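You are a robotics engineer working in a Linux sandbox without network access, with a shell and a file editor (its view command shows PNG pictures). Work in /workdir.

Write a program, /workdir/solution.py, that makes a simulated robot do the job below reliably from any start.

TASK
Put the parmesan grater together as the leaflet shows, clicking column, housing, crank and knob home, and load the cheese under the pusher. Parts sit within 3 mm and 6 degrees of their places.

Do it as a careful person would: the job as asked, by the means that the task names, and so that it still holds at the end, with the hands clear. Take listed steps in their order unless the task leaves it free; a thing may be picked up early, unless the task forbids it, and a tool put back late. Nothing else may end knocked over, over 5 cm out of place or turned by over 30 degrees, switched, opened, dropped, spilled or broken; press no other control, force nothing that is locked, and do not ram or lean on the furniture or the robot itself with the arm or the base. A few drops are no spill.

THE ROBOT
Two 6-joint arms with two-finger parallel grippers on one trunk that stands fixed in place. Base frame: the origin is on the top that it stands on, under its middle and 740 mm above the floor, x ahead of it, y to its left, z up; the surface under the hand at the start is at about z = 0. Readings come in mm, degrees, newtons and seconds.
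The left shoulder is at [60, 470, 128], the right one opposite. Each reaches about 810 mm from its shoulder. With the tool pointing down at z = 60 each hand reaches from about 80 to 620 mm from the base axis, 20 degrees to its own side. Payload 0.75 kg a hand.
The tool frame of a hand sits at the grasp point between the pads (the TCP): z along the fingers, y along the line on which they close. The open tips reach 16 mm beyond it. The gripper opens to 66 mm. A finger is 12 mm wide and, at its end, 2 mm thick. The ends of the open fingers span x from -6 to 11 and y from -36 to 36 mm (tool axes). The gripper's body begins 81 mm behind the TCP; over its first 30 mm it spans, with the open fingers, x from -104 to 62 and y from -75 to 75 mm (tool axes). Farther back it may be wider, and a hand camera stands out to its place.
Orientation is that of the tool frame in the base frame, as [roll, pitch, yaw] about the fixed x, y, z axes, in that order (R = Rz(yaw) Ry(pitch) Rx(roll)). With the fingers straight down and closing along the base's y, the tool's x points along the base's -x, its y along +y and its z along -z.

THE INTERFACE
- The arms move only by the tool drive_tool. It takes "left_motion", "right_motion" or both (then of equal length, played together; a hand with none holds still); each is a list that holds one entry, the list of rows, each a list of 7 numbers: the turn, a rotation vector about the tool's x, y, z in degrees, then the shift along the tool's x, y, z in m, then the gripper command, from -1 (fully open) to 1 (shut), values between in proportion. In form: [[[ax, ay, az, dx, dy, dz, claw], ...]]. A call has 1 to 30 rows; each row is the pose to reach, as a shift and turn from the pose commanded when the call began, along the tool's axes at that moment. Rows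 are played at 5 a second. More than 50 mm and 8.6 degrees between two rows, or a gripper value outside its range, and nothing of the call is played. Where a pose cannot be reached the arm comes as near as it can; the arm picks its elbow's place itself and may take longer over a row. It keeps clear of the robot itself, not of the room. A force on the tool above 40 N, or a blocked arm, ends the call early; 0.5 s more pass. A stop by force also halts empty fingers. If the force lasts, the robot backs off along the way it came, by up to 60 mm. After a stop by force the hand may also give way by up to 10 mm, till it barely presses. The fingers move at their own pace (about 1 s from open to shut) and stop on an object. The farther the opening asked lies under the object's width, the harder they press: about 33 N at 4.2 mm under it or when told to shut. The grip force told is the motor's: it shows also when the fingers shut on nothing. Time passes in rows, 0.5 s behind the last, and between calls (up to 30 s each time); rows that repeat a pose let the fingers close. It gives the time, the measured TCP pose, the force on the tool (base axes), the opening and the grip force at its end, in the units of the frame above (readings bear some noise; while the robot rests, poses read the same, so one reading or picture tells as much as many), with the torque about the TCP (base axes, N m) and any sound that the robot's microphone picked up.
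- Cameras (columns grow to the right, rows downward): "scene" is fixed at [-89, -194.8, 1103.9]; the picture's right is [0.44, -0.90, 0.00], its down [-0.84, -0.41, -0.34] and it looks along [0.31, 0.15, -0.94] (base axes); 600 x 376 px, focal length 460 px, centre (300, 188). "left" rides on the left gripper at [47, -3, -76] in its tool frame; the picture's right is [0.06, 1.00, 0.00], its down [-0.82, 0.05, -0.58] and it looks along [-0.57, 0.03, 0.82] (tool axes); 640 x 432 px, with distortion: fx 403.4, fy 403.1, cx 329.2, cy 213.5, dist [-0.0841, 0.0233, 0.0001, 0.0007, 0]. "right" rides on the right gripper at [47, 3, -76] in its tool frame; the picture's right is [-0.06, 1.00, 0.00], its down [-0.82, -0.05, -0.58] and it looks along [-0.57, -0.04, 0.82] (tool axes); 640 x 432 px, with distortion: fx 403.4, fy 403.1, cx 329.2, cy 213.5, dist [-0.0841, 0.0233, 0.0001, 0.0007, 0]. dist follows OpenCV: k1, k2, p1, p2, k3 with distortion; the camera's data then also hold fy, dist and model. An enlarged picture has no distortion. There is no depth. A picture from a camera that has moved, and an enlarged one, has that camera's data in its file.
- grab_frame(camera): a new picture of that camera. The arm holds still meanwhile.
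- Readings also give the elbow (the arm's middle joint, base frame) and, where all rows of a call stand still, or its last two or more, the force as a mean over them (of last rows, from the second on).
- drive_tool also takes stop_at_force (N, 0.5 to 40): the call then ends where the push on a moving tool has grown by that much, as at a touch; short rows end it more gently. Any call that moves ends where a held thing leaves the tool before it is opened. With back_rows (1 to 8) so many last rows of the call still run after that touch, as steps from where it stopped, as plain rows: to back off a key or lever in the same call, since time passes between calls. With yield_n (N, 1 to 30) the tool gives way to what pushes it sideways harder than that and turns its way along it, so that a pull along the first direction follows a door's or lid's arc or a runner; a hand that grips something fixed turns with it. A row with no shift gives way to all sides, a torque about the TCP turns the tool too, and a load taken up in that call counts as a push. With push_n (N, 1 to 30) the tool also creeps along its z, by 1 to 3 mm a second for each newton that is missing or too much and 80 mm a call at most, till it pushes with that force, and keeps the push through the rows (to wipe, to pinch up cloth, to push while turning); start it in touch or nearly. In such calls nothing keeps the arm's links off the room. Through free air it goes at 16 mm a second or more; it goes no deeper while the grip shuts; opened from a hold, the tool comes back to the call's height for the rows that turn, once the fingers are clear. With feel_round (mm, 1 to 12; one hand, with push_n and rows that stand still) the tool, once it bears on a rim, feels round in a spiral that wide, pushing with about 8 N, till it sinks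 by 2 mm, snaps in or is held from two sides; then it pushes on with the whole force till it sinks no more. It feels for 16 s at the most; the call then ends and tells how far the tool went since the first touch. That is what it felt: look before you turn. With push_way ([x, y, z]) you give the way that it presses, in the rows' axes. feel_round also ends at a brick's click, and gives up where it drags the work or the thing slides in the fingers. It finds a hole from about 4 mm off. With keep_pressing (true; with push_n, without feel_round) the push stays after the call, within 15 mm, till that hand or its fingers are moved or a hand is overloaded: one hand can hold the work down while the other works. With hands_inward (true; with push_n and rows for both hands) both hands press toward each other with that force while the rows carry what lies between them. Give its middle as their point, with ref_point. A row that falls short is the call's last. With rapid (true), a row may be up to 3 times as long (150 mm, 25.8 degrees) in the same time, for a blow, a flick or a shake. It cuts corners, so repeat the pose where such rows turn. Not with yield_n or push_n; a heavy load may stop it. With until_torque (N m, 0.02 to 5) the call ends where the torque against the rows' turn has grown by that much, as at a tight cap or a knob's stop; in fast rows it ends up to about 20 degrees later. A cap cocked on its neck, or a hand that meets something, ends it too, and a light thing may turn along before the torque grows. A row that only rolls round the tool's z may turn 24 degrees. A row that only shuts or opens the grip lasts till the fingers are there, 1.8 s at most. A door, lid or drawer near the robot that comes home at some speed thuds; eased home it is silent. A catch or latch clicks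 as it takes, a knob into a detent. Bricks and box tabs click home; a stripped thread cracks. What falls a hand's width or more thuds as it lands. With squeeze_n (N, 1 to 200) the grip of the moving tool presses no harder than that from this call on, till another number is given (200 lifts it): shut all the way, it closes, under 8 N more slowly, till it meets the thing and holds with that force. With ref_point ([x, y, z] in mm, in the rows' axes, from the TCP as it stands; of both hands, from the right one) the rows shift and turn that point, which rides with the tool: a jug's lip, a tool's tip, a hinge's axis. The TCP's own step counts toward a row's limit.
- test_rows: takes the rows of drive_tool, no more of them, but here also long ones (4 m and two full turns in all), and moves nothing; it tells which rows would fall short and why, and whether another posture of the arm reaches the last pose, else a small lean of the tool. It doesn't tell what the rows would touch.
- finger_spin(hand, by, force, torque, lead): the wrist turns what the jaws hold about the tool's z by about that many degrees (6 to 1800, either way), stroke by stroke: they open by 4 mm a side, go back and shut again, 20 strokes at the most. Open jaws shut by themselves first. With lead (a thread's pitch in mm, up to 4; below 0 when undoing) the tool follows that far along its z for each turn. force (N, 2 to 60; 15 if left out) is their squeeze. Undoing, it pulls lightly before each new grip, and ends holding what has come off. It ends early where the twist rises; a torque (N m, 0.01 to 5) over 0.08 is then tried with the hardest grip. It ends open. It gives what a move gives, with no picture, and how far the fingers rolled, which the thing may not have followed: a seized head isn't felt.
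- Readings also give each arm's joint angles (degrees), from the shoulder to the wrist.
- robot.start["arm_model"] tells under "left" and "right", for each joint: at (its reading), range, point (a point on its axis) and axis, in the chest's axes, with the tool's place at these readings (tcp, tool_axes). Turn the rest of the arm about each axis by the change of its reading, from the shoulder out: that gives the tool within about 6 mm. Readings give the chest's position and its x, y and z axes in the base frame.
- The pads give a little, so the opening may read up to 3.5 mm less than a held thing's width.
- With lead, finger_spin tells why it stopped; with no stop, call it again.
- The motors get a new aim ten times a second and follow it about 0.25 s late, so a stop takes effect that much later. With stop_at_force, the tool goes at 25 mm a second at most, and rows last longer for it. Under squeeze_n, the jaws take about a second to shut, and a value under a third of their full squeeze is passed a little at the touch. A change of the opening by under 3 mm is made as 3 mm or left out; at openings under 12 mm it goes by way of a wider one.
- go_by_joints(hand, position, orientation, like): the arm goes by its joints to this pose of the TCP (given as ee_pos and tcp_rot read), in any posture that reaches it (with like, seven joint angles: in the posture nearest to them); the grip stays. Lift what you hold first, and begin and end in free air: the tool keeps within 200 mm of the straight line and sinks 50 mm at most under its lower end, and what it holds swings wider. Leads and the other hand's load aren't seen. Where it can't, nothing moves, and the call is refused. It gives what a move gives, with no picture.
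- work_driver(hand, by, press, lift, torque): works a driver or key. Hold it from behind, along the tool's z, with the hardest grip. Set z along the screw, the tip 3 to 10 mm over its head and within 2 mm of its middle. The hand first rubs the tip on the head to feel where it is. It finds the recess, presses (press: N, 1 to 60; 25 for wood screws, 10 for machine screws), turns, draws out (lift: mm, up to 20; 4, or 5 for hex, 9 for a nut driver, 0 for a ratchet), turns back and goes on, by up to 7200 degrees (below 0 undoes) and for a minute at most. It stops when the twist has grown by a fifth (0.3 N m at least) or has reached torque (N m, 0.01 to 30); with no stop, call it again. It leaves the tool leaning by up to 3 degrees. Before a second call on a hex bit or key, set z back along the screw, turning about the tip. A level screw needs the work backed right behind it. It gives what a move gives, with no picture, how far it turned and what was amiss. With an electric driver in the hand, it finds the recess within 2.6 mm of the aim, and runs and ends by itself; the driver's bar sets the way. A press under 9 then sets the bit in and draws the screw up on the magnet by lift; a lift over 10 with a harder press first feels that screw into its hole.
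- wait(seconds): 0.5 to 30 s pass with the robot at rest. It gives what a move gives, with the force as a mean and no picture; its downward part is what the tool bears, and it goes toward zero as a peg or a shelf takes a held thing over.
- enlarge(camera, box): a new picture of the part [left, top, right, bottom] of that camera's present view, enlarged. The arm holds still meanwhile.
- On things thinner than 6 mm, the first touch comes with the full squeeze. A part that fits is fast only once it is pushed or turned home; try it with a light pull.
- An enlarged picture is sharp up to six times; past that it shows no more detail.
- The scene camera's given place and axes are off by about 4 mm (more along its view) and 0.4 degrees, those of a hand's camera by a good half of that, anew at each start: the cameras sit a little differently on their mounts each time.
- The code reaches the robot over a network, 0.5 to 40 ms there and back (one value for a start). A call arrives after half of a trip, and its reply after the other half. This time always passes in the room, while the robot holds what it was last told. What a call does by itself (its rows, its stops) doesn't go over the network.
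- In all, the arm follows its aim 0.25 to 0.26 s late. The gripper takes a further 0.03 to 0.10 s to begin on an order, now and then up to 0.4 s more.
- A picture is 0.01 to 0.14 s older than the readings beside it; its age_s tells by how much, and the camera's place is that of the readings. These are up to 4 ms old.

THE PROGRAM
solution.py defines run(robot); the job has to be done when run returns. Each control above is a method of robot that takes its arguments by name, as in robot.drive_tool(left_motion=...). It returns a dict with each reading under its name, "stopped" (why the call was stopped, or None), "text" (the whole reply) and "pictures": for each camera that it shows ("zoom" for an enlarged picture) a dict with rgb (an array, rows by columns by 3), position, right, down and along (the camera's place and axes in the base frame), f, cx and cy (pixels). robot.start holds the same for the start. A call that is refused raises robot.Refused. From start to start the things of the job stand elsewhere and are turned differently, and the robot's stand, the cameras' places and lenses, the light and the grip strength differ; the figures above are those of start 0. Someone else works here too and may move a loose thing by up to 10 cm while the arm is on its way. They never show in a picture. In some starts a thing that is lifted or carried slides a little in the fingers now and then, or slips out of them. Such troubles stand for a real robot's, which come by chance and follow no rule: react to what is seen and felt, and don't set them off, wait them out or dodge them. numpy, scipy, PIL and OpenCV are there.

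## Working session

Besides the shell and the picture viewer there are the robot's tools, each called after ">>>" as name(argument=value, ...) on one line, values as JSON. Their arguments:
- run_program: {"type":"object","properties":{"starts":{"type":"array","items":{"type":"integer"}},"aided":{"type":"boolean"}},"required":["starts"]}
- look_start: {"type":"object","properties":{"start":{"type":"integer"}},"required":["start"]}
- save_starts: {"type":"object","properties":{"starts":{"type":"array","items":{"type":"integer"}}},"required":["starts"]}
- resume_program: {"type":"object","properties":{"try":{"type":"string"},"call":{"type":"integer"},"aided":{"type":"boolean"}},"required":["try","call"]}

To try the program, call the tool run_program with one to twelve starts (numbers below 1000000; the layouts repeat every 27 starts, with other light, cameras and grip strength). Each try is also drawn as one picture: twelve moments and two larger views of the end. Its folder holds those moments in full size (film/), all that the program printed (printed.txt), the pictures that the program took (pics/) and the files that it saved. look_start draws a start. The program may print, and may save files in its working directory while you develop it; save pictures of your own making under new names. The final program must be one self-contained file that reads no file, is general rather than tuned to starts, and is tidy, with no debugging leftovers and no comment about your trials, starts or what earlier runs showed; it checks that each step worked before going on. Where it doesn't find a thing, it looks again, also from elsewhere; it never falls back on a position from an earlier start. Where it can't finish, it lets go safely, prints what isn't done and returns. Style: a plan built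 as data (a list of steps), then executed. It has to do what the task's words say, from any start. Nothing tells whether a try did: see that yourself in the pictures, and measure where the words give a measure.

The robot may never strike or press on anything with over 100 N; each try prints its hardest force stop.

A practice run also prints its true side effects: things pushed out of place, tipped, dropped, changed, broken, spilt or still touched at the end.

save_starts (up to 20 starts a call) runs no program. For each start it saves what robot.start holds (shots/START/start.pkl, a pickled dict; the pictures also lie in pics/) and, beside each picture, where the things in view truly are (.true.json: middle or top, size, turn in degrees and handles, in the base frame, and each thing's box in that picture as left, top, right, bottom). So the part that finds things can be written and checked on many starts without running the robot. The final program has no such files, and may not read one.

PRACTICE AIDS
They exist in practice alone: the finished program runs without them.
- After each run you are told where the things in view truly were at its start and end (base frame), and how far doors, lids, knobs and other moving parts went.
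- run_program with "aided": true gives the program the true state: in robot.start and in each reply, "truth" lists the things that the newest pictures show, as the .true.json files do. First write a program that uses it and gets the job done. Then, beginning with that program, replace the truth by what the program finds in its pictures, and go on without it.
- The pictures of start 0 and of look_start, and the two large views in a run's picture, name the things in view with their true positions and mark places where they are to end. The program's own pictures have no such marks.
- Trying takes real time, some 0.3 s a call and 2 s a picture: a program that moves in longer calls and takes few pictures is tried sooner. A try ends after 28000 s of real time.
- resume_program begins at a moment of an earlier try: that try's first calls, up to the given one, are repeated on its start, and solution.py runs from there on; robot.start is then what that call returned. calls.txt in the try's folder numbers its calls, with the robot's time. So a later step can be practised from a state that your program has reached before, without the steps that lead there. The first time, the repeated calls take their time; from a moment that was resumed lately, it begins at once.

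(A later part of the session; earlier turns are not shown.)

```bash
cd /workdir; cat src/a_kin.py src/b_shape.py src/c_parts.py
```

```text
import copy
import itertools
import math
import re
from collections import namedtuple
from functools import cached_property, lru_cache

import cv2
import numpy as np
from scipy.spatial.transform import Rotation

# ----------------------------------------------------------------------------------------------
# Poses (4 x 4, millimetres and degrees) and the arms' kinematics
# ----------------------------------------------------------------------------------------------
X, Y, Z = np.eye(3)
SIDE = {"left": 1.0, "right": -1.0}
OTHER = {"left": "right", "right": "left"}
UPPER_ARM, FOREARM, HAND_LENGTH = np.array([59.55, 0.0, 300.0]), 300.0, 199.8
JOINT_LOW = np.array([-175.0, -104.0, 2.0, -175.0, -105.0, -175.0])
JOINT_HIGH = np.array([175.0, 70.0, 178.0, 175.0, 126.0, 175.0])


def unit(v):
    v = np.asarray(v, float)
    return v / np.maximum(np.linalg.norm(v, axis=-1, keepdims=True), 1e-12)


def norm(v):
    return float(np.linalg.norm(v))


def turn(vector):
    """Rotation matrix of a rotation vector in degrees."""
    return cv2.Rodrigues(np.radians(np.asarray(vector, float)))[0]


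def turn_vector(matrix):
    return Rotation.from_matrix(matrix[:3, :3]).as_rotvec(degrees=True)


def pose(rotation=None, at=(0, 0, 0)):
    result = np.eye(4)
    if rotation is not None:
        result[:3, :3] = rotation
    result[:3, 3] = at
    return result


def shift(*vector):
    return pose(None, np.ravel(vector))


def spin(vector):
    return pose(turn(vector))


def inverse(t):
    return pose(t[:3, :3].T, -t[:3, :3].T @ t[:3, 3])


def apply(t, points):
    return np.asarray(points, float) @ t[:3, :3].T + t[:3, 3]


def angle_between(a, b):
    return math.degrees(math.acos(max(-1.0, min(1.0, float(np.dot(unit(a), unit(b)))))))


def gap(a, b, point=(0, 0, 0)):
    """Distance (at a point of the body) and angle between two poses."""
    cosine = (np.sum(a[:3, :3] * b[:3, :3]) - 1) / 2
    return norm(apply(a, point) - apply(b, point)), math.degrees(math.acos(max(-1, min(1, cosine))))


def blend(a, b, share):
    step = turn_vector(a[:3, :3].T @ b[:3, :3])
    return pose(a[:3, :3] @ turn(step * share), a[:3, 3] + share * (b[:3, 3] - a[:3, 3]))


def frame(z, y, at=(0, 0, 0)):
    """The pose with this z axis whose y axis lies nearest to y."""
    z = unit(z)
    x = unit(np.cross(y, z))
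    return pose(np.column_stack([x, np.cross(z, x), z]), at)


def adjoint(t):
    """Maps a small shift and turn given in the frame t to the frame that t is given in."""
    result = np.kron(np.eye(2), t[:3, :3])
    result[:3, 3:] = np.radians(np.cross(t[:3, 3], t[:3, :3].T)).T
    return result


def about_y(degrees):
    c, s = math.cos(math.radians(degrees)), math.sin(math.radians(degrees))
    return np.array([[c, 0, s], [0, 1, 0], [-s, 0, c]])


def about_z(degrees):
    c, s = math.cos(math.radians(degrees)), math.sin(math.radians(degrees))
    return np.array([[c, -s, 0], [s, c, 0], [0, 0, 1]])


def shoulder(hand):
    return np.array([60.0, 470.0 * SIDE[hand], 128.0])


def arm_chain(hand, q):
    """Elbow, wrist, tool pose and the six joint axes at joint angles q."""
    sign = -SIDE[hand]
    waist = about_z(sign * q[0])
    fore = waist @ about_y(q[1] + q[2])
    rolled = fore @ about_z(sign * q[3])
    tool = rolled @ about_y(q[4]) @ about_z(sign * q[5])
    elbow = shoulder(hand) + waist @ about_y(q[1]) @ UPPER_ARM
    wrist = elbow + FOREARM * fore[:, 2]
    axes = np.array([sign * Z, waist[:, 1], waist[:, 1], sign * fore[:, 2], rolled[:, 1],
                     sign * tool[:, 2]])
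    return elbow, wrist, pose(tool, wrist + HAND_LENGTH * tool[:, 2]), axes


def tool_pose(hand, q):
    return arm_chain(hand, q)[2]


def jacobian(hand, q):
    """Shift (mm) and turn (degrees) of the tool, in base axes, for a degree of each joint."""
    elbow, wrist, tool, axes = arm_chain(hand, q)
    pivots = np.array([shoulder(hand), shoulder(hand), elbow, wrist, wrist, wrist])
    return np.vstack([np.radians(np.cross(axes, tool[:3, 3] - pivots)).T, axes.T])


def postures(hand, tool, margin=3.0):
    """All joint angles, elbow up, that reach the tool pose with this margin to the joints' ends."""
    sign = -SIDE[hand]
    reach = tool[:3, 3] - HAND_LENGTH * tool[:3, 2] - shoulder(hand)
    upper, span = norm(UPPER_ARM), norm(reach)
    bend = (span ** 2 - upper ** 2 - FOREARM ** 2) / (2 * upper * FOREARM)
    if not -0.95 < bend < 0.985:
        return []
    bend = math.acos(bend)
    lean = (math.atan2(math.hypot(reach[0], reach[1]), reach[2])
            - math.atan2(FOREARM * math.sin(bend), upper + FOREARM * math.cos(bend)))
    crook = math.atan2(UPPER_ARM[0], UPPER_ARM[2])
    yaw, q2, q3 = np.degrees([math.atan2(reach[1], reach[0]), lean - crook, bend + crook])
    m = (about_z(yaw) @ about_y(q2 + q3)).T @ tool[:3, :3]
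    found = []
    for flip in (1, -1):
        q4 = math.atan2(flip * m[1, 2], flip * m[0, 2])
        q5 = flip * math.acos(max(-1.0, min(1.0, m[2, 2])))
        q6 = math.atan2(flip * m[2, 1], -flip * m[2, 0])
        q = np.array([sign * yaw, q2, q3, *np.degrees([sign * q4, q5, sign * q6])])
        if np.all(q > JOINT_LOW + margin) and np.all(q < JOINT_HIGH - margin):
            found.append(q)
    return found


# ----------------------------------------------------------------------------------------------
# Shapes: solids lofted through rings, and the edges of them that an eye sees
# ----------------------------------------------------------------------------------------------
def oblong(half_x, half_y, z, corner=0.0, steps=6):
    """A level ring: a rectangle, with rounded corners if a radius is given."""
    points = []
    for quarter, (sx, sy) in enumerate([(1, 1), (-1, 1), (-1, -1), (1, -1)]):
        for a in (quarter + np.linspace(0, 1, steps + 1 if corner else 1)) * math.pi / 2:
            points.append([sx * (half_x - corner) + corner * math.cos(a),
                           sy * (half_y - corner) + corner * math.sin(a), z])
    return np.array(points)


def circles(*profile, sides=40):
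    a = np.arange(sides) * 2 * math.pi / sides
    return [np.column_stack([r * np.cos(a), r * np.sin(a), np.full(sides, z)]) for r, z in profile]


def squares(*profile):
    return [oblong(half, half, z) for half, z in profile]


def loft(rings, place=np.eye(4), soft=(), tube=False):
    """Quads through the rings (up the outside, down the inside); soft rings show no crease."""
    hard = [i not in soft for i in range(len(rings))]
    if not tube:
        rings = [0 * rings[0] + rings[0].mean(0), *rings, 0 * rings[-1] + rings[-1].mean(0)]
        hard = [False, *hard, False]
    v = apply(place, np.array(rings))
    beside, above = np.roll(v, -1, 1), np.roll(v, -1, 0)
    across = np.roll(above, -1, 1)
    normals = unit(np.cross(across - v, above - beside))
    bands, rims = (slice(None), slice(None)) if tube else (slice(0, -1), slice(1, -1))
    quads = np.stack([v, beside, across, above], 2)[bands].reshape(-1, 4, 3)
    round_edges = np.stack([v, beside, normals, np.roll(normals, 1, 0)], 2)[rims]
    long_edges = np.stack([v, above, normals, np.roll(normals, 1, 1)], 2)[bands]
    hard = np.concatenate([np.repeat(hard[rims], v.shape[1]), np.ones(len(quads), bool)])
    return quads, np.concatenate([round_edges, long_edges]).reshape(-1, 4, 3), hard


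def slab(half_x, half_y, corner, low, high, edge, steps=6):
    """A plate with rounded corners and edges."""
    arc = [(edge * (1 - math.sin(a)), edge * (1 - math.cos(a))) for a in np.radians([0, 30, 60, 90])]
    profile = [(inset, low + rise) for inset, rise in arc]
    profile += [(inset, high - rise) for inset, rise in arc[::-1]]
    return loft([oblong(half_x - inset, half_y - inset, z, corner - inset, steps)
                 for inset, z in profile], soft=range(8))


def block(x0, x1, y0, y1, z0, z1):
    return loft([oblong((x1 - x0) / 2, (y1 - y0) / 2, z) for z in (z0, z1)],
                shift((x0 + x1) / 2, (y0 + y1) / 2, 0))


def sphere_points(count):
    i = np.arange(count) + 0.5
    z, a = 1 - 2 * i / count, math.pi * (1 + 5 ** 0.5) * i
    return np.column_stack([np.sqrt(1 - z * z) * np.cos(a), np.sqrt(1 - z * z) * np.sin(a), z])


def thin(count, most):
    """Indices of at most so many items, evenly spread."""
    return np.linspace(0, count - 1, min(count, most)).astype(int)


class Shape:
    """A union of lofts with points sampled along its edges."""

    DIRECTIONS = sphere_points(300).astype(np.float32)

    def __init__(self, *lofts, spacing=1.5):
        self.quads, edges, hard = (np.concatenate(item) for item in zip(*lofts))
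        q = self.quads
        self.normals = unit(np.cross(q[:, 2] - q[:, 0], q[:, 3] - q[:, 1]))
        self.levels = np.sum(self.normals * q.mean(1), 1)
        self.corners = np.unique(q.reshape(-1, 3).round(3), axis=0)
        self.middle = (self.corners.min(0) + self.corners.max(0)) / 2
        self.radius = np.linalg.norm(self.corners - self.middle, axis=1).max()
        bend = np.sum(edges[:, 2] * edges[:, 3], 1)
        lengths = np.linalg.norm(edges[:, 1] - edges[:, 0], axis=1) * (bend < 0.99995)
        ends = np.cumsum(lengths)
        run = np.arange(spacing / 2, ends[-1], spacing)
        i = np.searchsorted(ends, run)
        share = ((ends[i] - run) / lengths[i])[:, None]
        self.points = edges[i, 0] * share + edges[i, 1] * (1 - share)
        self.tangents = unit(edges[i, 1] - edges[i, 0])
        self.faces = edges[i, 2:]
        self.face_levels = np.einsum("nkj,nj->nk", self.faces, self.points)
        self.creased = hard[i] & (bend[i] < 0.88)

    def hides(self, eye, points, depth=0.15):
        """Which points lie behind this shape, seen from the eye (all in the shape's frame)."""
        hidden = np.zeros(len(points), bool)
        rays = points - eye
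        near = np.linalg.norm(np.cross(unit(rays), self.middle - eye), axis=1) < self.radius
        if near.any():
            front = self.normals @ eye > self.levels
            q = (self.quads[front] - eye).astype(np.float32)
            walls, rays = np.cross(q, np.roll(q, -1, 1)), rays[near].astype(np.float32)
            behind = points[near] @ self.normals[front].T < self.levels[front] - depth
            for k in range(4):
                behind &= rays @ walls[:, k].T <= 0
            hidden[near] = behind.any(1)
        return hidden

    def edges(self, eye, most):
        """Visible edge points, their normals across the line of sight, and which are outline."""
        facing = self.faces @ eye > self.face_levels
        outline = facing[:, 0] != facing[:, 1]
        i = np.flatnonzero(outline | (self.creased & facing[:, 0]))
        i = i[thin(len(i), most)]
        i = i[~self.hides(eye, self.points[i])]
        across = unit(np.cross(self.tangents[i], self.points[i] - eye))
        flip = np.where(np.sum(across * self.faces[i].sum(1), 1) < 0, -1.0, 1.0)
        return self.points[i], across * flip[:, None], outline[i]

    @lru_cache(maxsize=None)
    def skin(self, spacing):
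        """Points all over the surface, about so far apart."""
        points = [self.points]
        for a, b, c, d in self.quads:
            u = np.linspace(0, 1, 2 + int(max(norm(b - a), norm(c - d)) / spacing))[:, None, None]
            v = np.linspace(0, 1, 2 + int(norm(d - a) / spacing))[:, None]
            points.append(((a + u * (b - a)) * (1 - v) + (d + u * (c - d)) * v).reshape(-1, 3))
        points = np.vstack(points)
        return points[np.unique(np.round(points / spacing), axis=0, return_index=True)[1]]

    @cached_property
    def spots(self):
        """Random points on the faces, and the faces' normals."""
        q, random = self.quads, np.random.default_rng(0)
        areas = np.linalg.norm(np.cross(q[:, 2] - q[:, 0], q[:, 3] - q[:, 1]), axis=1)
        i = random.choice(len(q), 400, p=areas / areas.sum())
        return np.einsum("nk,nkj->nj", random.dirichlet([0.7] * 4, 400), q[i]), self.normals[i]

    def face_points(self, eye):
        points, normals = self.spots
        points = points[np.sum(unit(eye - points) * normals, 1) > 0.15]
        return points[~self.hides(eye, points)]

    @cached_property
    def templates(self):
        """For each direction of view: edge points, their normals, points on it and beside it."""
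        result = []
        for direction in self.DIRECTIONS:
            eye = self.middle + (250 + self.radius) * direction
            points, across, outline = self.edges(eye, 130)
            beside = (points + 4 * across)[outline]
            beside = beside[~self.hides(eye, 3 * beside - 2 * eye)]
            result.append([group[np.linspace(0, len(group) - 1, 44).astype(int)].T for group in
                           (points, across, np.vstack([self.face_points(eye), points[:1]]), beside)])
        return np.array(result, np.float32)


# ----------------------------------------------------------------------------------------------
# The things. Each part goes into its place along its own -z, its origin first.
# ----------------------------------------------------------------------------------------------
AXIS_HEIGHT, CRANK_ARM = 48.0, 62.0
RING_X, SOCKET_X, PLATE_TOP = -44.2, 42.4, 18.0
BARREL = shift(0, 0, AXIS_HEIGHT) @ spin(90 * Y)
SHAPES = {
    "base": Shape(
        slab(115, 60, 31, 1, PLATE_TOP, 3, steps=4),
        loft(circles((36.5, 18), (36.5, 23), (34, 23), (34, 18)), shift(RING_X, 0, 0), tube=True),
        loft([oblong(21, 25, 18), oblong(21, 25, 38.2), oblong(17, 21, 38.2), oblong(17, 21, 18)],
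             shift(SOCKET_X, 0, 0), tube=True)),
    "bowl": Shape(loft(circles((31, 0), (32.5, 8), (44, 26), (48, 46), (47.5, 47), (45.5, 47),
                               (41.3, 27), (27, 4.7), sides=48), soft=(1, 2, 3, 4, 6))),
    "column": Shape(loft([oblong(15, 19, 0), oblong(15, 19, 66), oblong(11, 14, 66),
                          oblong(11, 14, 80), oblong(9, 12, 82)])),
    "housing": Shape(
        loft([oblong(12.5, 15.5, 17), oblong(12.5, 15.5, 0), oblong(16, 19, 0), oblong(16, 19, 27)],
             soft=(3,)),
        loft(circles((29, -34), (29, 34), (8.5, 34), (8.5, 30), (26, 30), (26, -34)), BARREL,
             soft=(4,), tube=True),
        loft(squares((20.5, 67), (20.5, 118), (17.5, 118), (17.5, 67)), soft=(0, 3), tube=True)),
    "drum": Shape(loft(circles((5.6, 0), (7.1, 1.5), (7.1, 20), (22.4, 20), (24, 22), (24, 82),
                               (26, 82), (26, 104), (21, 104), (21, 44)), soft=(9,))),
    "crank": Shape(
        loft(circles((8, 15), (8, 0), (13, 0), (13, 18), (11.8, 20), sides=32)),
        loft(circles((9, 0), (9, 8.8), (5, 8.8), (5, 25), (3.5, 27), sides=24),
             shift(CRANK_ARM, 0, 0)),
        block(9, 58, -7.5, 7.5, 0, 8.3), spacing=1.0),
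    "knob": Shape(loft(circles((6.5, 18), (6.5, 0), (11.5, 0), (11.3, 18), (12.2, 23.6), (11.5, 30),
                               (8, 33), sides=32), soft=(3, 4, 5)), spacing=1.0),
    "hopper": Shape(loft(squares((24.5, 0), (24.5, 16), (21.3, 16), (30, 32), (26.5, 32),
                                 (17.6, 16), (17.6, 14), (22, 14), (22, 0)), tube=True)),
    "cheese": Shape(loft(squares((15.25, 0.25), (15.25, 30.75))), spacing=1.0),
    "pusher": Shape(loft(squares((16.4, 0), (16.4, 54))), slab(21, 21, 4, 53.5, 66, 3, steps=4)),
    "wide board": Shape(slab(110, 135, 14, 0, 12, 1.5), block(-65, -45, 63, 89, 12, 23), spacing=3.0),
    "small board": Shape(slab(100, 135, 14, 0, 12, 1.5), spacing=3.0),
    "leaflet": Shape(loft([oblong(210, 161, -1), oblong(210, 161, 1)],
                          shift(0, -3, 132.5) @ spin(55 * X)), spacing=3.0),
}
COLOURS = {"base": "red", "bowl": "pale", "column": "red", "housing": "pale", "drum": "steel",
           "crank": "black", "knob": "red", "hopper": "red", "cheese": "yellow", "pusher": "pale",
           "wide board": "wood", "small board": "wood", "leaflet": "pale"}
LANDMARKS = ("base", "wide board", "small board", "leaflet")

# Where the leaflet puts each part, in the base's frame.
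HOUSING = shift(SOCKET_X, 0, 84)
PLACES = {
    "base": np.eye(4), "bowl": shift(RING_X, 0, PLATE_TOP), "column": shift(SOCKET_X, 0, PLATE_TOP),
    "housing": HOUSING, "drum": HOUSING @ BARREL @ shift(0, 0, 48) @ spin(180 * Y),
    "crank": HOUSING @ BARREL @ shift(0, 0, 35), "knob": HOUSING @ BARREL @ shift(CRANK_ARM, 0, 44),
    "hopper": HOUSING @ shift(0, 0, 104), "cheese": HOUSING @ shift(0, 0, 71),
    "pusher": HOUSING @ shift(0, 0, 102)}

# The turns that leave a part as it is.
ROUND = 24
FOLDS = {"base": 1, "bowl": ROUND, "column": 2, "housing": 1, "drum": ROUND, "crank": 1,
         "knob": ROUND, "hopper": 4, "cheese": 4, "pusher": 4}
TWINS = {name: [spin(360 * k / folds * Z) for k in range(folds)] for name, folds in FOLDS.items()}
TWINS["cheese"] = [shift(0, 0, 15.5) @ pose(matrix) @ shift(0, 0, -15.5)
                   for matrix in Rotation.create_group("O").as_matrix()]


def twin_nearest(name, where, reference):
    """Of the poses that are the same for this part, the one turned most like the reference."""
    if FOLDS[name] == ROUND:
        return frame(where[:3, 2], reference[:3, 1], where[:3, 3])
    return min((where @ twin for twin in TWINS[name]), key=lambda t: gap(t, reference)[1])


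# Where a part can be pinched: the point between the pads, the line they close on, the width.
PINCHES = {
    "bowl": [((45.0, 0, 37), side * unit([1, 0, -0.2]), 3) for side in (1, -1)],
    "column": [((0, 0, z), line, width) for z in (55, 42) for line, width in ((X, 30), (Y, 38))],
    "housing": [((0, 0, z), side * line, width) for side in (1, -1) for z, line, width in
                ((101, X, 41), (101, Y, 41), (48, Y, 58), (9, X, 32), (9, Y, 38))],
    "drum": [((0, 0, 95), Y, 52), ((0, 0, 60), Y, 48), ((0, 0, 36), Y, 48)],
    "crank": [((0, 0, z), side * about_z(a) @ Y, 26) for side in (1, -1)
              for a, z in ((-40, 14.5), (0, 14.5), (40, 14.5), (90, 18.5))]
    + [((30, 0, 8), side * Y, 15) for side in (1, -1)],
    "knob": [((0, 0, 24), Y, 24), ((0, 0, 12), Y, 23)],
    "hopper": [((0, 0, 29), Y, 60), ((0, 0, 8), Y, 49)]
    + [((25.5, 0, 27.5), side * unit([1, 0, -0.55]), 3) for side in (1, -1)],
    "cheese": [((0, 0, 28.5), Y, 31)],
    "pusher": [((0, 0, 58), Y, 42), ((0, 0, 20), Y, 33)],
}
# A part's own directions that may point up when it is put down.
RESTS = {"bowl": [Z], "column": [Z, X, Y], "housing": [Z, X, -X, Y, -Y], "drum": [X],
         "crank": [Z, Y, -Y, unit([0, 1, -0.5]), unit([0, -1, -0.5]), unit([0, 1, 1]), unit([0, -1, 1])],
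         "knob": [Z, X], "hopper": [Z, unit([1, 0, 0.17])], "cheese": [Z], "pusher": [Z, X]}

# The middle of the pads, in the tool frame.
PAD = np.array([2.0, 0.0, 7.0])
# A finger, section by section in the tool frame: z, x from, x to, and y from, y to beyond the pad.
FINGER = np.array([(-73, -22, 22, 5, 28), (-46, -27, 27, 5, 28), (-30, -20, 20, 4, 22),
                   (16, -3, 8, 0, 2)], float)
# The gripper's rail, motor, bracket, camera and wrist: x from, x to, y from, y to, z from, z to.
GRIPPER_BODY = np.array([(-19, 21, -75, 75, -97, -73), (-39, 10, -22, 22, -131, -97),
                         (-117, -39, -24, 24, -137, -95), (21, 64, -16, 16, -110, -68),
                         (-40, 40, -40, 40, -200, -131)], float)


@lru_cache(maxsize=None)
def gripper_shape(opening):
    """The gripper, a little oversize, to tell what it hides."""
    fingers = [loft([oblong((x1 - x0) / 2 + 1, (y1 - y0) / 2 + 1, z + np.sign(z))
                     + [(x0 + x1) / 2, side * (opening + y0 + y1) / 2, 0]
                     for z, x0, x1, y0, y1 in FINGER]) for side in (1, -1)]
    return Shape(*fingers, *(block(*box) for box in GRIPPER_BODY), spacing=10.0)
```

```bash
cd /workdir; cat src/d_view.py src/e_belief.py
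```

```text
# ----------------------------------------------------------------------------------------------
# Pictures: their edges and colours, and how well poses of a shape match them
# ----------------------------------------------------------------------------------------------
# An arm at one moment: its joint readings, its opening and the key of its joints' play.
Stance = namedtuple("Stance", "q opening play")
TABLE_TINT = np.array([-0.12, 0.0, 0.06])


def camera_pose(picture):
    axes = np.column_stack([picture["right"], picture["down"], picture["along"]])
    return pose(Rotation.from_matrix(axes).as_matrix(), picture["position"])


def white_balance(picture):
    """Gains that give the table, the bluest thing in the picture, its known tint."""
    pixels = np.log(cv2.blur(np.float32(picture["rgb"]), (5, 5))[::4, ::4].reshape(-1, 3) + 1)
    pixels = pixels[pixels[:, 1] > math.log(50)]
    blue = pixels[:, 2] - pixels[:, 0]
    table = np.median((pixels - pixels[:, 1:2])[blue > np.percentile(blue, 95) - 0.1], axis=0)
    return np.exp(TABLE_TINT - table).astype(np.float32)


def ramp(value, none, full):
    return np.clip((value - none) / (full - none), 0, 1)


class View:
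    """One picture of a hand's camera, freed of distortion."""

    def __init__(self, picture, hand, stances, gains, mount):
        self.hand, self.stances, self.f = hand, stances, picture["f"]
        self.centre = np.array([picture["cx"], picture["cy"]]) - 0.5
        self.image, self.gains = np.ascontiguousarray(picture["rgb"], np.uint8), gains
        if picture.get("dist") is not None:
            lens, ideal = (np.array([[self.f, 0, self.centre[0]], [0, fy, self.centre[1]], [0, 0, 1]])
                           for fy in (picture["fy"], self.f))
            self.image = cv2.undistort(self.image, lens, np.array(picture["dist"]), None, ideal)
        self.free = np.zeros(self.image.shape[:2], np.uint8)
        self.free[4:-4, 4:-4] = 1
        for quad in gripper_shape(round(stances[hand].opening)).quads:
            if quad[:, 2].max() > -60:
                corners = np.int32(self.pixels(apply(inverse(mount), quad)))
                cv2.fillConvexPoly(self.free, cv2.convexHull(corners), 0)

    def pixels(self, points):
        return self.f * points[..., :2] / np.maximum(points[..., 2:], 5.0) + self.centre

    def cells(self, x, y, z):
        """Flat indices of the pixels of points in the camera's frame, kept within the picture."""
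        rows, columns = self.free.shape
        scale = np.float32(self.f) / np.maximum(z, np.float32(0.01))
        u = np.clip(x * scale + np.float32(self.centre[0] + 0.5), 0, columns - 1).astype(np.int32)
        v = np.clip(y * scale + np.float32(self.centre[1] + 0.5), 0, rows - 1).astype(np.int32)
        return v * columns + u

    @lru_cache(maxsize=14)
    def gradients(self):
        """The colour gradients in 64ths, and the size of those that the grain alone makes."""
        smooth = cv2.GaussianBlur(np.float32(self.image), (0, 0), 0.9)
        gx, gy = (np.int16(8 * cv2.Sobel(smooth, -1, *way)) for way in ((1, 0), (0, 1)))
        return gx, gy, max(0.4, float(np.median(np.linalg.norm(gx[::3, ::3], axis=2))) / 64)

    @lru_cache(maxsize=14)
    def edge_distances(self):
        """For eight directions, the distance to the nearest edge in quarter pixels."""
        gx, gy, grain = self.gradients()
        edge = np.nonzero(cv2.Canny(gx, gy, 64 * (0.7 + 1.3 * grain), 64 * (1.5 + 2 * grain),
                                    L2gradient=True))
        gx, gy = np.float32(gx[edge]), np.float32(gy[edge])
        angles = np.arctan2(2 * (gx * gy).sum(1), (gx * gx - gy * gy).sum(1))
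        blank, result = np.ones_like(self.free), []
        for direction in np.arange(8) * math.pi / 4:
            blank[edge] = np.cos(angles - direction) < 0.75
            distance = np.minimum(cv2.distanceTransform(blank, cv2.DIST_L2, 3), 64)
            result.append(cv2.convertScaleAbs(distance, alpha=4))
        return result

    @lru_cache(maxsize=14)
    def edge_map(self, level):
        """Nearness to an edge of each direction, less what clutter would give by chance."""
        width = 2 ** (level / 1.5)
        table = np.uint8(120 * np.exp(-np.arange(256) / 4 / (1.5 * width)))
        near = [cv2.LUT(distance, table) for distance in self.edge_distances()]
        size = (int(8 * width) + 9,) * 2
        return np.ravel([cv2.addWeighted(m, 1, cv2.blur(m, size), -0.7, 0, dtype=cv2.CV_8S)
                         for m in near])

    @lru_cache(maxsize=50)
    def colour(self, name):
        """How much each pixel is of a colour, from 0 to 100."""
        r, g, b = cv2.split(cv2.GaussianBlur(self.image * self.gains, (0, 0), 1.0) + 4)
        red, blue, light = np.log(r / g), np.log(b / g), np.maximum(np.maximum(r, g), b)
        table = ramp(blue - red, 0.04, 0.1) * ramp(blue, -0.06, -0.02) * ramp(light, 45, 60)
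        if table.mean() > 0.02:
            light *= 150 / np.clip(np.percentile(light[table > 0][::16], 70), 100, 220)
        rules = {
            "table": lambda: table,
            "green": lambda: ramp(red, -0.1, -0.2) * ramp(blue, -0.1, -0.2),
            "red": lambda: ramp(red + blue, 0.1, 0.2) * ramp(red, 0.2, 0.3),
            "wood": lambda: ramp(red, 0.17, 0.24) * ramp(red + blue, 0.15, 0.05) * ramp(light, 95, 125),
            "yellow": lambda: (ramp(red + 0.6 * blue, -0.06, -0.11) * ramp(red, -0.1, 0)
                               * ramp(light, 70, 100)),
            "pale": lambda: ramp(red, 0.27, 0.2) * ramp(red, -0.06, -0.02) * ramp(light, 40, 60),
            "black": lambda: ramp(light, 85, 65) * ramp(red, 0.45, 0.3),
            "steel": lambda: ramp(red, 0.27, 0.2) * (1 - table)}
        return np.uint8(100 * rules[name]())

    def spots(self, poses, points):
        """Pixel indices of points (poses x 3 x points) of a thing at poses in the camera's frame."""
        return self.cells(*np.moveaxis(poses[:, :3, :3] @ points + poses[:, :3, 3:], 1, 0))

    def edge_match(self, poses, cells, across, tolerance):
        normals = poses[:, :2, :3] @ across
        bins = (np.arctan2(normals[:, 1], normals[:, 0]) * np.float32(8 / math.pi)
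                + np.float32(16.5)).astype(np.int32) & 7
        level = int(np.clip(round(1.5 * math.log2(tolerance)), 0, 7))
        return self.edge_map(level)[bins * self.free.size + cells] / np.float32(100)

    def edges_near(self, pixels, normals, reach):
        """Offsets and weights of the strongest edges along the normal of each pixel."""
        steps = np.arange(-int(reach) - 1, int(reach) + 2)
        grid = np.float32(pixels[:, None] + steps[:, None] * normals[:, None])
        gx, gy, grain = self.gradients()
        gx, gy = (cv2.remap(g, grid, None, cv2.INTER_LINEAR) / 64 for g in (gx, gy))
        nx, ny = normals[:, 0, None, None], normals[:, 1, None, None]
        across = np.linalg.norm(gx * nx + gy * ny, axis=2)
        along = np.linalg.norm(gx * ny - gy * nx, axis=2)[:, 1:-1]
        before, here, after = across[:, :-2], across[:, 1:-1], across[:, 2:]
        strength = np.maximum(here - 2 * along - 1.2 * grain, 0)
        strength *= (here > before) & (here >= after)
        offsets = steps[1:-1] + np.clip(
            0.5 * (before - after) / np.minimum(before - 2 * here + after, -1e-6), -1, 1)
        best = np.argsort(-strength, 1)[:, :3]
        strength = np.take_along_axis(strength, best, 1)
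        return np.take_along_axis(offsets, best, 1), strength / (strength + 2.5)


# ----------------------------------------------------------------------------------------------
# Belief: the arms' errors and the things' poses under one covariance, fitted to edges in pictures
# ----------------------------------------------------------------------------------------------
def spread(millimetres, degrees):
    return np.concatenate([np.broadcast_to(millimetres, 3), np.broadcast_to(degrees, 3)]) * 1.0


JOINT_OFFSETS = np.array([1.0, 1.2, 1.5, 2.5, 2.5, 2.5])
JOINT_PLAY = np.array([0.1, 0.12, 0.15, 0.35, 0.25, 0.25])
RANDOM = np.random.default_rng(0)
# What a view shows of a thing: edge points and normals in the thing's frame, the thing's pose in
# the camera's frame, pixels to a millimetre, and the share of its edges that is in sight.
Sight = namedtuple("Sight", "points across relative scale share")


def play_kept(q, earlier):
    """How much of the joints' play is still the same after moving from the earlier angles."""
    return math.exp(-norm(q - earlier) / 40)


def pixel_motion(view, sight):
    """Pixels and normals of a sight, and each pixel's normal motion as the thing moves."""
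    points = apply(sight.relative, sight.points)
    normals = unit((sight.across @ sight.relative[:3, :3].T)[:, :2])
    depth = -np.sum(normals * points[:, :2], 1) / points[:, 2]
    motion = view.f / points[:, 2:] * np.column_stack([normals, depth]) @ sight.relative[:3, :3]
    return (view.pixels(points), normals,
            np.hstack([motion, np.radians(np.cross(sight.points, motion))]))


def small_moves(steps, centre):
    """Poses for rows of shift and turn, the turn being about a centre."""
    result = np.tile(np.eye(4, dtype=np.float32), (len(steps), 1, 1))
    result[:, :3, :3] = Rotation.from_rotvec(steps[:, 3:], degrees=True).as_matrix()
    result[:, :3, 3] = steps[:, :3] + centre - result[:, :3, :3] @ centre
    return result


class Belief:
    """Each entry is a pose or six joint angles. A thing's pose is relative to its holder."""

    def __init__(self, mounts):
        self.mean, self.holder, self.covariance = {}, {}, np.zeros((0, 0))
        for hand, mount in mounts.items():
            self.add((hand, "stand"), shift(shoulder(hand)), spread(3, 0.4))
            self.add((hand, "offsets"), np.zeros(6), JOINT_OFFSETS)
            self.add((hand, "mount"), mount, spread(2, 0.3))

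    def copy(self):
        other = copy.copy(self)
        other.mean, other.holder = dict(self.mean), dict(self.holder)
        other.covariance = self.covariance.copy()
        return other

    def rows(self, key):
        first = 6 * list(self.mean).index(key)
        return slice(first, first + 6)

    def drop(self, key):
        if key in self.mean:
            self.covariance = np.delete(np.delete(self.covariance, self.rows(key), 0),
                                        self.rows(key), 1)
            del self.mean[key]
            self.holder.pop(key, None)

    def add(self, key, mean, deviation):
        self.drop(key)
        self.mean[key] = mean
        self.covariance = np.pad(self.covariance, (0, 6))
        self.covariance[-6:, -6:] = np.diag(np.square(deviation))

    def put(self, name, where, deviation, holder=None, about=None):
        self.add(name, where, np.zeros(6))
        self.holder[name] = holder
        self.doubt(name, deviation, about)

    def doubt(self, name, deviation, about=None):
        """Allows for a thing's having moved, about its middle or about a frame on it."""
        root = adjoint(shift(SHAPES[name].middle) if about is None else about) * deviation
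        self.covariance[self.rows(name), self.rows(name)] += root @ root.T

    def add_play(self, key, earlier, kept):
        self.add(key, kept * self.mean[earlier], np.zeros(6))
        self.covariance[-6:] = kept * self.covariance[self.rows(earlier)]
        self.covariance[:, -6:] = kept * self.covariance[:, self.rows(earlier)]
        self.covariance[-6:, -6:] += np.diag(JOINT_PLAY ** 2 * (1 - kept ** 2))

    def stand(self, hand):
        return self.mean[hand, "stand"] @ shift(-shoulder(hand))

    def where(self, name, stances=None):
        """The pose of a thing or of a hand's tool."""
        if name in SIDE:
            q, _, play = stances[name]
            return self.stand(name) @ tool_pose(name, q + self.mean[name, "offsets"] + self.mean[play])
        holder = self.holder[name]
        return self.where(holder, stances) @ self.mean[name] if holder else self.mean[name]

    def camera(self, view):
        return self.where(view.hand, view.stances) @ self.mean[view.hand, "mount"]

    def motion(self, name, stances):
        """How a thing or a tool moves in the room with each entry of the belief."""
        result = np.zeros((6, len(self.covariance)))
        if name in SIDE:
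            q, _, play = stances[name]
            q = q + self.mean[name, "offsets"]
            joints = adjoint(shift(tool_pose(name, q)[:3, 3])) @ jacobian(name, q)
            result[:, self.rows((name, "offsets"))] = result[:, self.rows(play)] = joints
            result[:, self.rows((name, "stand"))] = adjoint(self.mean[name, "stand"])
        elif name:
            result = self.motion(self.holder[name], stances)
            result[:, self.rows(name)] = adjoint(self.where(name, stances))
        return result

    def seen_motion(self, view, name):
        """The same for a thing against a camera, in the thing's frame."""
        result = self.motion(name, view.stances) - self.motion(view.hand, view.stances)
        result[:, self.rows((view.hand, "mount"))] = -adjoint(self.camera(view))
        return adjoint(inverse(self.where(name, view.stances))) @ result

    def hidden(self, eye, points, stances, but=None):
        """Which points the grippers and the known things hide from the eye."""
        hidden = np.zeros(len(points), bool)
        shapes = {hand: gripper_shape(round(stances[hand].opening)) for hand in SIDE}
        shapes.update({name: SHAPES[name] for name in self.holder if name != but})
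        for name, shape in shapes.items():
            if "board" not in name:
                into = inverse(self.where(name, stances))
                hidden |= shape.hides(apply(into, eye), apply(into, points), 0.5)
        return hidden

    def sight(self, view, name, most=320):
        camera, where = self.camera(view), self.where(name, view.stances)
        relative = inverse(camera) @ where
        points, across, _ = SHAPES[name].edges(inverse(relative)[:3, 3], most)
        seen = apply(relative, points)
        pixels = view.pixels(seen)
        keep = (seen[:, 2] > 25) & np.all((pixels > 4) & (pixels + 5 < view.free.shape[::-1]), 1)
        keep[keep] = ~self.hidden(camera[:3, 3], apply(where, points[keep]), view.stances, name)
        scale = view.f / np.median(seen[keep, 2]) if keep.any() else 1.0
        return Sight(points[keep], across[keep], relative, scale, keep.sum() / max(len(keep), 1))

    def set_from(self, prior, change):
        for i, (key, mean) in enumerate(prior.items()):
            step = change[6 * i:6 * i + 6]
            if mean.ndim == 1:
                self.mean[key] = mean + step
            else:
                centre = SHAPES[key].middle if key in SHAPES else np.zeros(3)
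                moved = centre + step[:3] + np.cross(np.radians(step[3:]), centre)
                self.mean[key] = mean @ pose(turn(step[3:]), moved) @ shift(-centre)

    def seek(self, view, name):
        """The change of the belief that best lays a thing on a picture, found by sampling."""
        sight, middle = self.sight(view, name, 200), SHAPES[name].middle
        centred = adjoint(shift(-middle)) @ self.seen_motion(view, name)
        covariance = centred @ self.covariance @ centred.T + 1e-6 * np.eye(6)
        root = np.linalg.cholesky(covariance)
        motion = pixel_motion(view, sight)[2] @ adjoint(shift(middle)) @ root
        effects, axes = np.linalg.eigh(motion.T @ motion / len(motion))
        effects, root = np.sqrt(np.maximum(effects, 1e-9)), root @ axes
        finest = math.sqrt(sight.scale)
        if effects.max() < 0.7 * finest:
            return np.zeros(len(self.covariance))
        points, across = np.float32(sight.points.T), np.float32(sight.across.T)
        draws = RANDOM.normal(size=(3000, 6)) * np.linspace(0, 1.8, 3000)[:, None] ** 0.7
        for tolerance, kept in zip(np.geomspace(max(min(effects.max() / 2.5, 9 * finest), finest),
                                                finest, 8), (60, 40, 30, 20, 12, 8, 4, 1)):
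            poses = np.float32(sight.relative) @ small_moves(draws @ root.T, middle)
            match = view.edge_match(poses, view.spots(poses, points), across, tolerance)
            score = match.sum(1) / (match.shape[1] + 15) - 0.003 * np.sum(draws ** 2, 1)
            best = draws[np.argsort(-score)[:kept]]
            steps = RANDOM.normal(size=(800, 6)) * np.minimum(0.6, 0.6 * tolerance / effects)
            draws = np.vstack([best, best[np.arange(800) % kept] + steps])
        return self.covariance @ centred.T @ np.linalg.solve(covariance, root @ best[0])

    def fit(self, pairs, change=None, widths=(2.0, 1.0)):
        """An iterated Kalman update from the edges of (view, thing) pairs."""
        prior, size = dict(self.mean), len(self.covariance)
        change = np.zeros(size) if change is None else change
        posterior = self.covariance
        for width in widths:
            self.set_from(prior, change)
            terms = []
            for view, name in pairs:
                sight = self.sight(view, name)
                if len(sight.points) > 8:
                    pixels, normals, motion = pixel_motion(view, sight)
                    grain, moves = math.sqrt(max(sight.scale, 1)), self.seen_motion(view, name)
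                    offsets, weights = view.edges_near(pixels, normals, 2.5 * width * grain + 1)
                    offsets = offsets + (motion @ moves @ change)[:, None]
                    worth = min(1.0, 40 * math.sqrt(sight.share) / len(pixels))
                    terms.append((moves, motion / grain, offsets / grain, weights, worth))
            for sigma in width * np.array([1.0, 0.85, 0.7, 0.6, 0.55]):
                information, pull = np.zeros((size, size)), np.zeros(size)
                for moves, motion, offsets, weights, worth in terms:
                    errors = offsets - (motion @ (moves @ change))[:, None]
                    odds = weights * np.exp(-0.5 * (errors / sigma) ** 2)
                    odds *= worth / sigma ** 2 / (odds.sum(1, keepdims=True) + 0.15)
                    information += moves.T @ (motion.T * odds.sum(1) @ motion) @ moves
                    pull += moves.T @ (motion.T @ np.sum(odds * offsets, 1))
                posterior = np.linalg.solve(np.eye(size) + self.covariance @ information,
                                            self.covariance)
                change = posterior @ pull
        self.set_from(prior, change)
        self.covariance = (posterior + posterior.T) / 2

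    def support(self, view, name):
        """The share of a thing's edges in sight that the picture bears out, and how many those are."""
        sight = self.sight(view, name)
        if len(sight.points) < 12:
            return 0.0, 0.0
        grain = math.sqrt(max(sight.scale, 1))
        offsets, weights = view.edges_near(*pixel_motion(view, sight)[:2], 2 * grain + 1)
        found = ramp(weights, 0.05, 0.3) * ramp(np.abs(offsets) / grain, 1.5, 0.6)
        return float(found.max(1).mean()), sight.share

    def tint(self, view, name):
        """The share of a thing's faces in sight that has its colour."""
        camera, where = self.camera(view), self.where(name, view.stances)
        points = apply(where, SHAPES[name].face_points(apply(inverse(where), camera[:3, 3])))
        points = points[~self.hidden(camera[:3, 3], points, view.stances, name)]
        cells = view.cells(*apply(inverse(camera), points).T)
        cells = cells[view.free.ravel()[cells] > 0]
        return (view.colour(COLOURS[name]).ravel()[cells].sum() / 100 + 2.4) / (len(cells) + 3)
```

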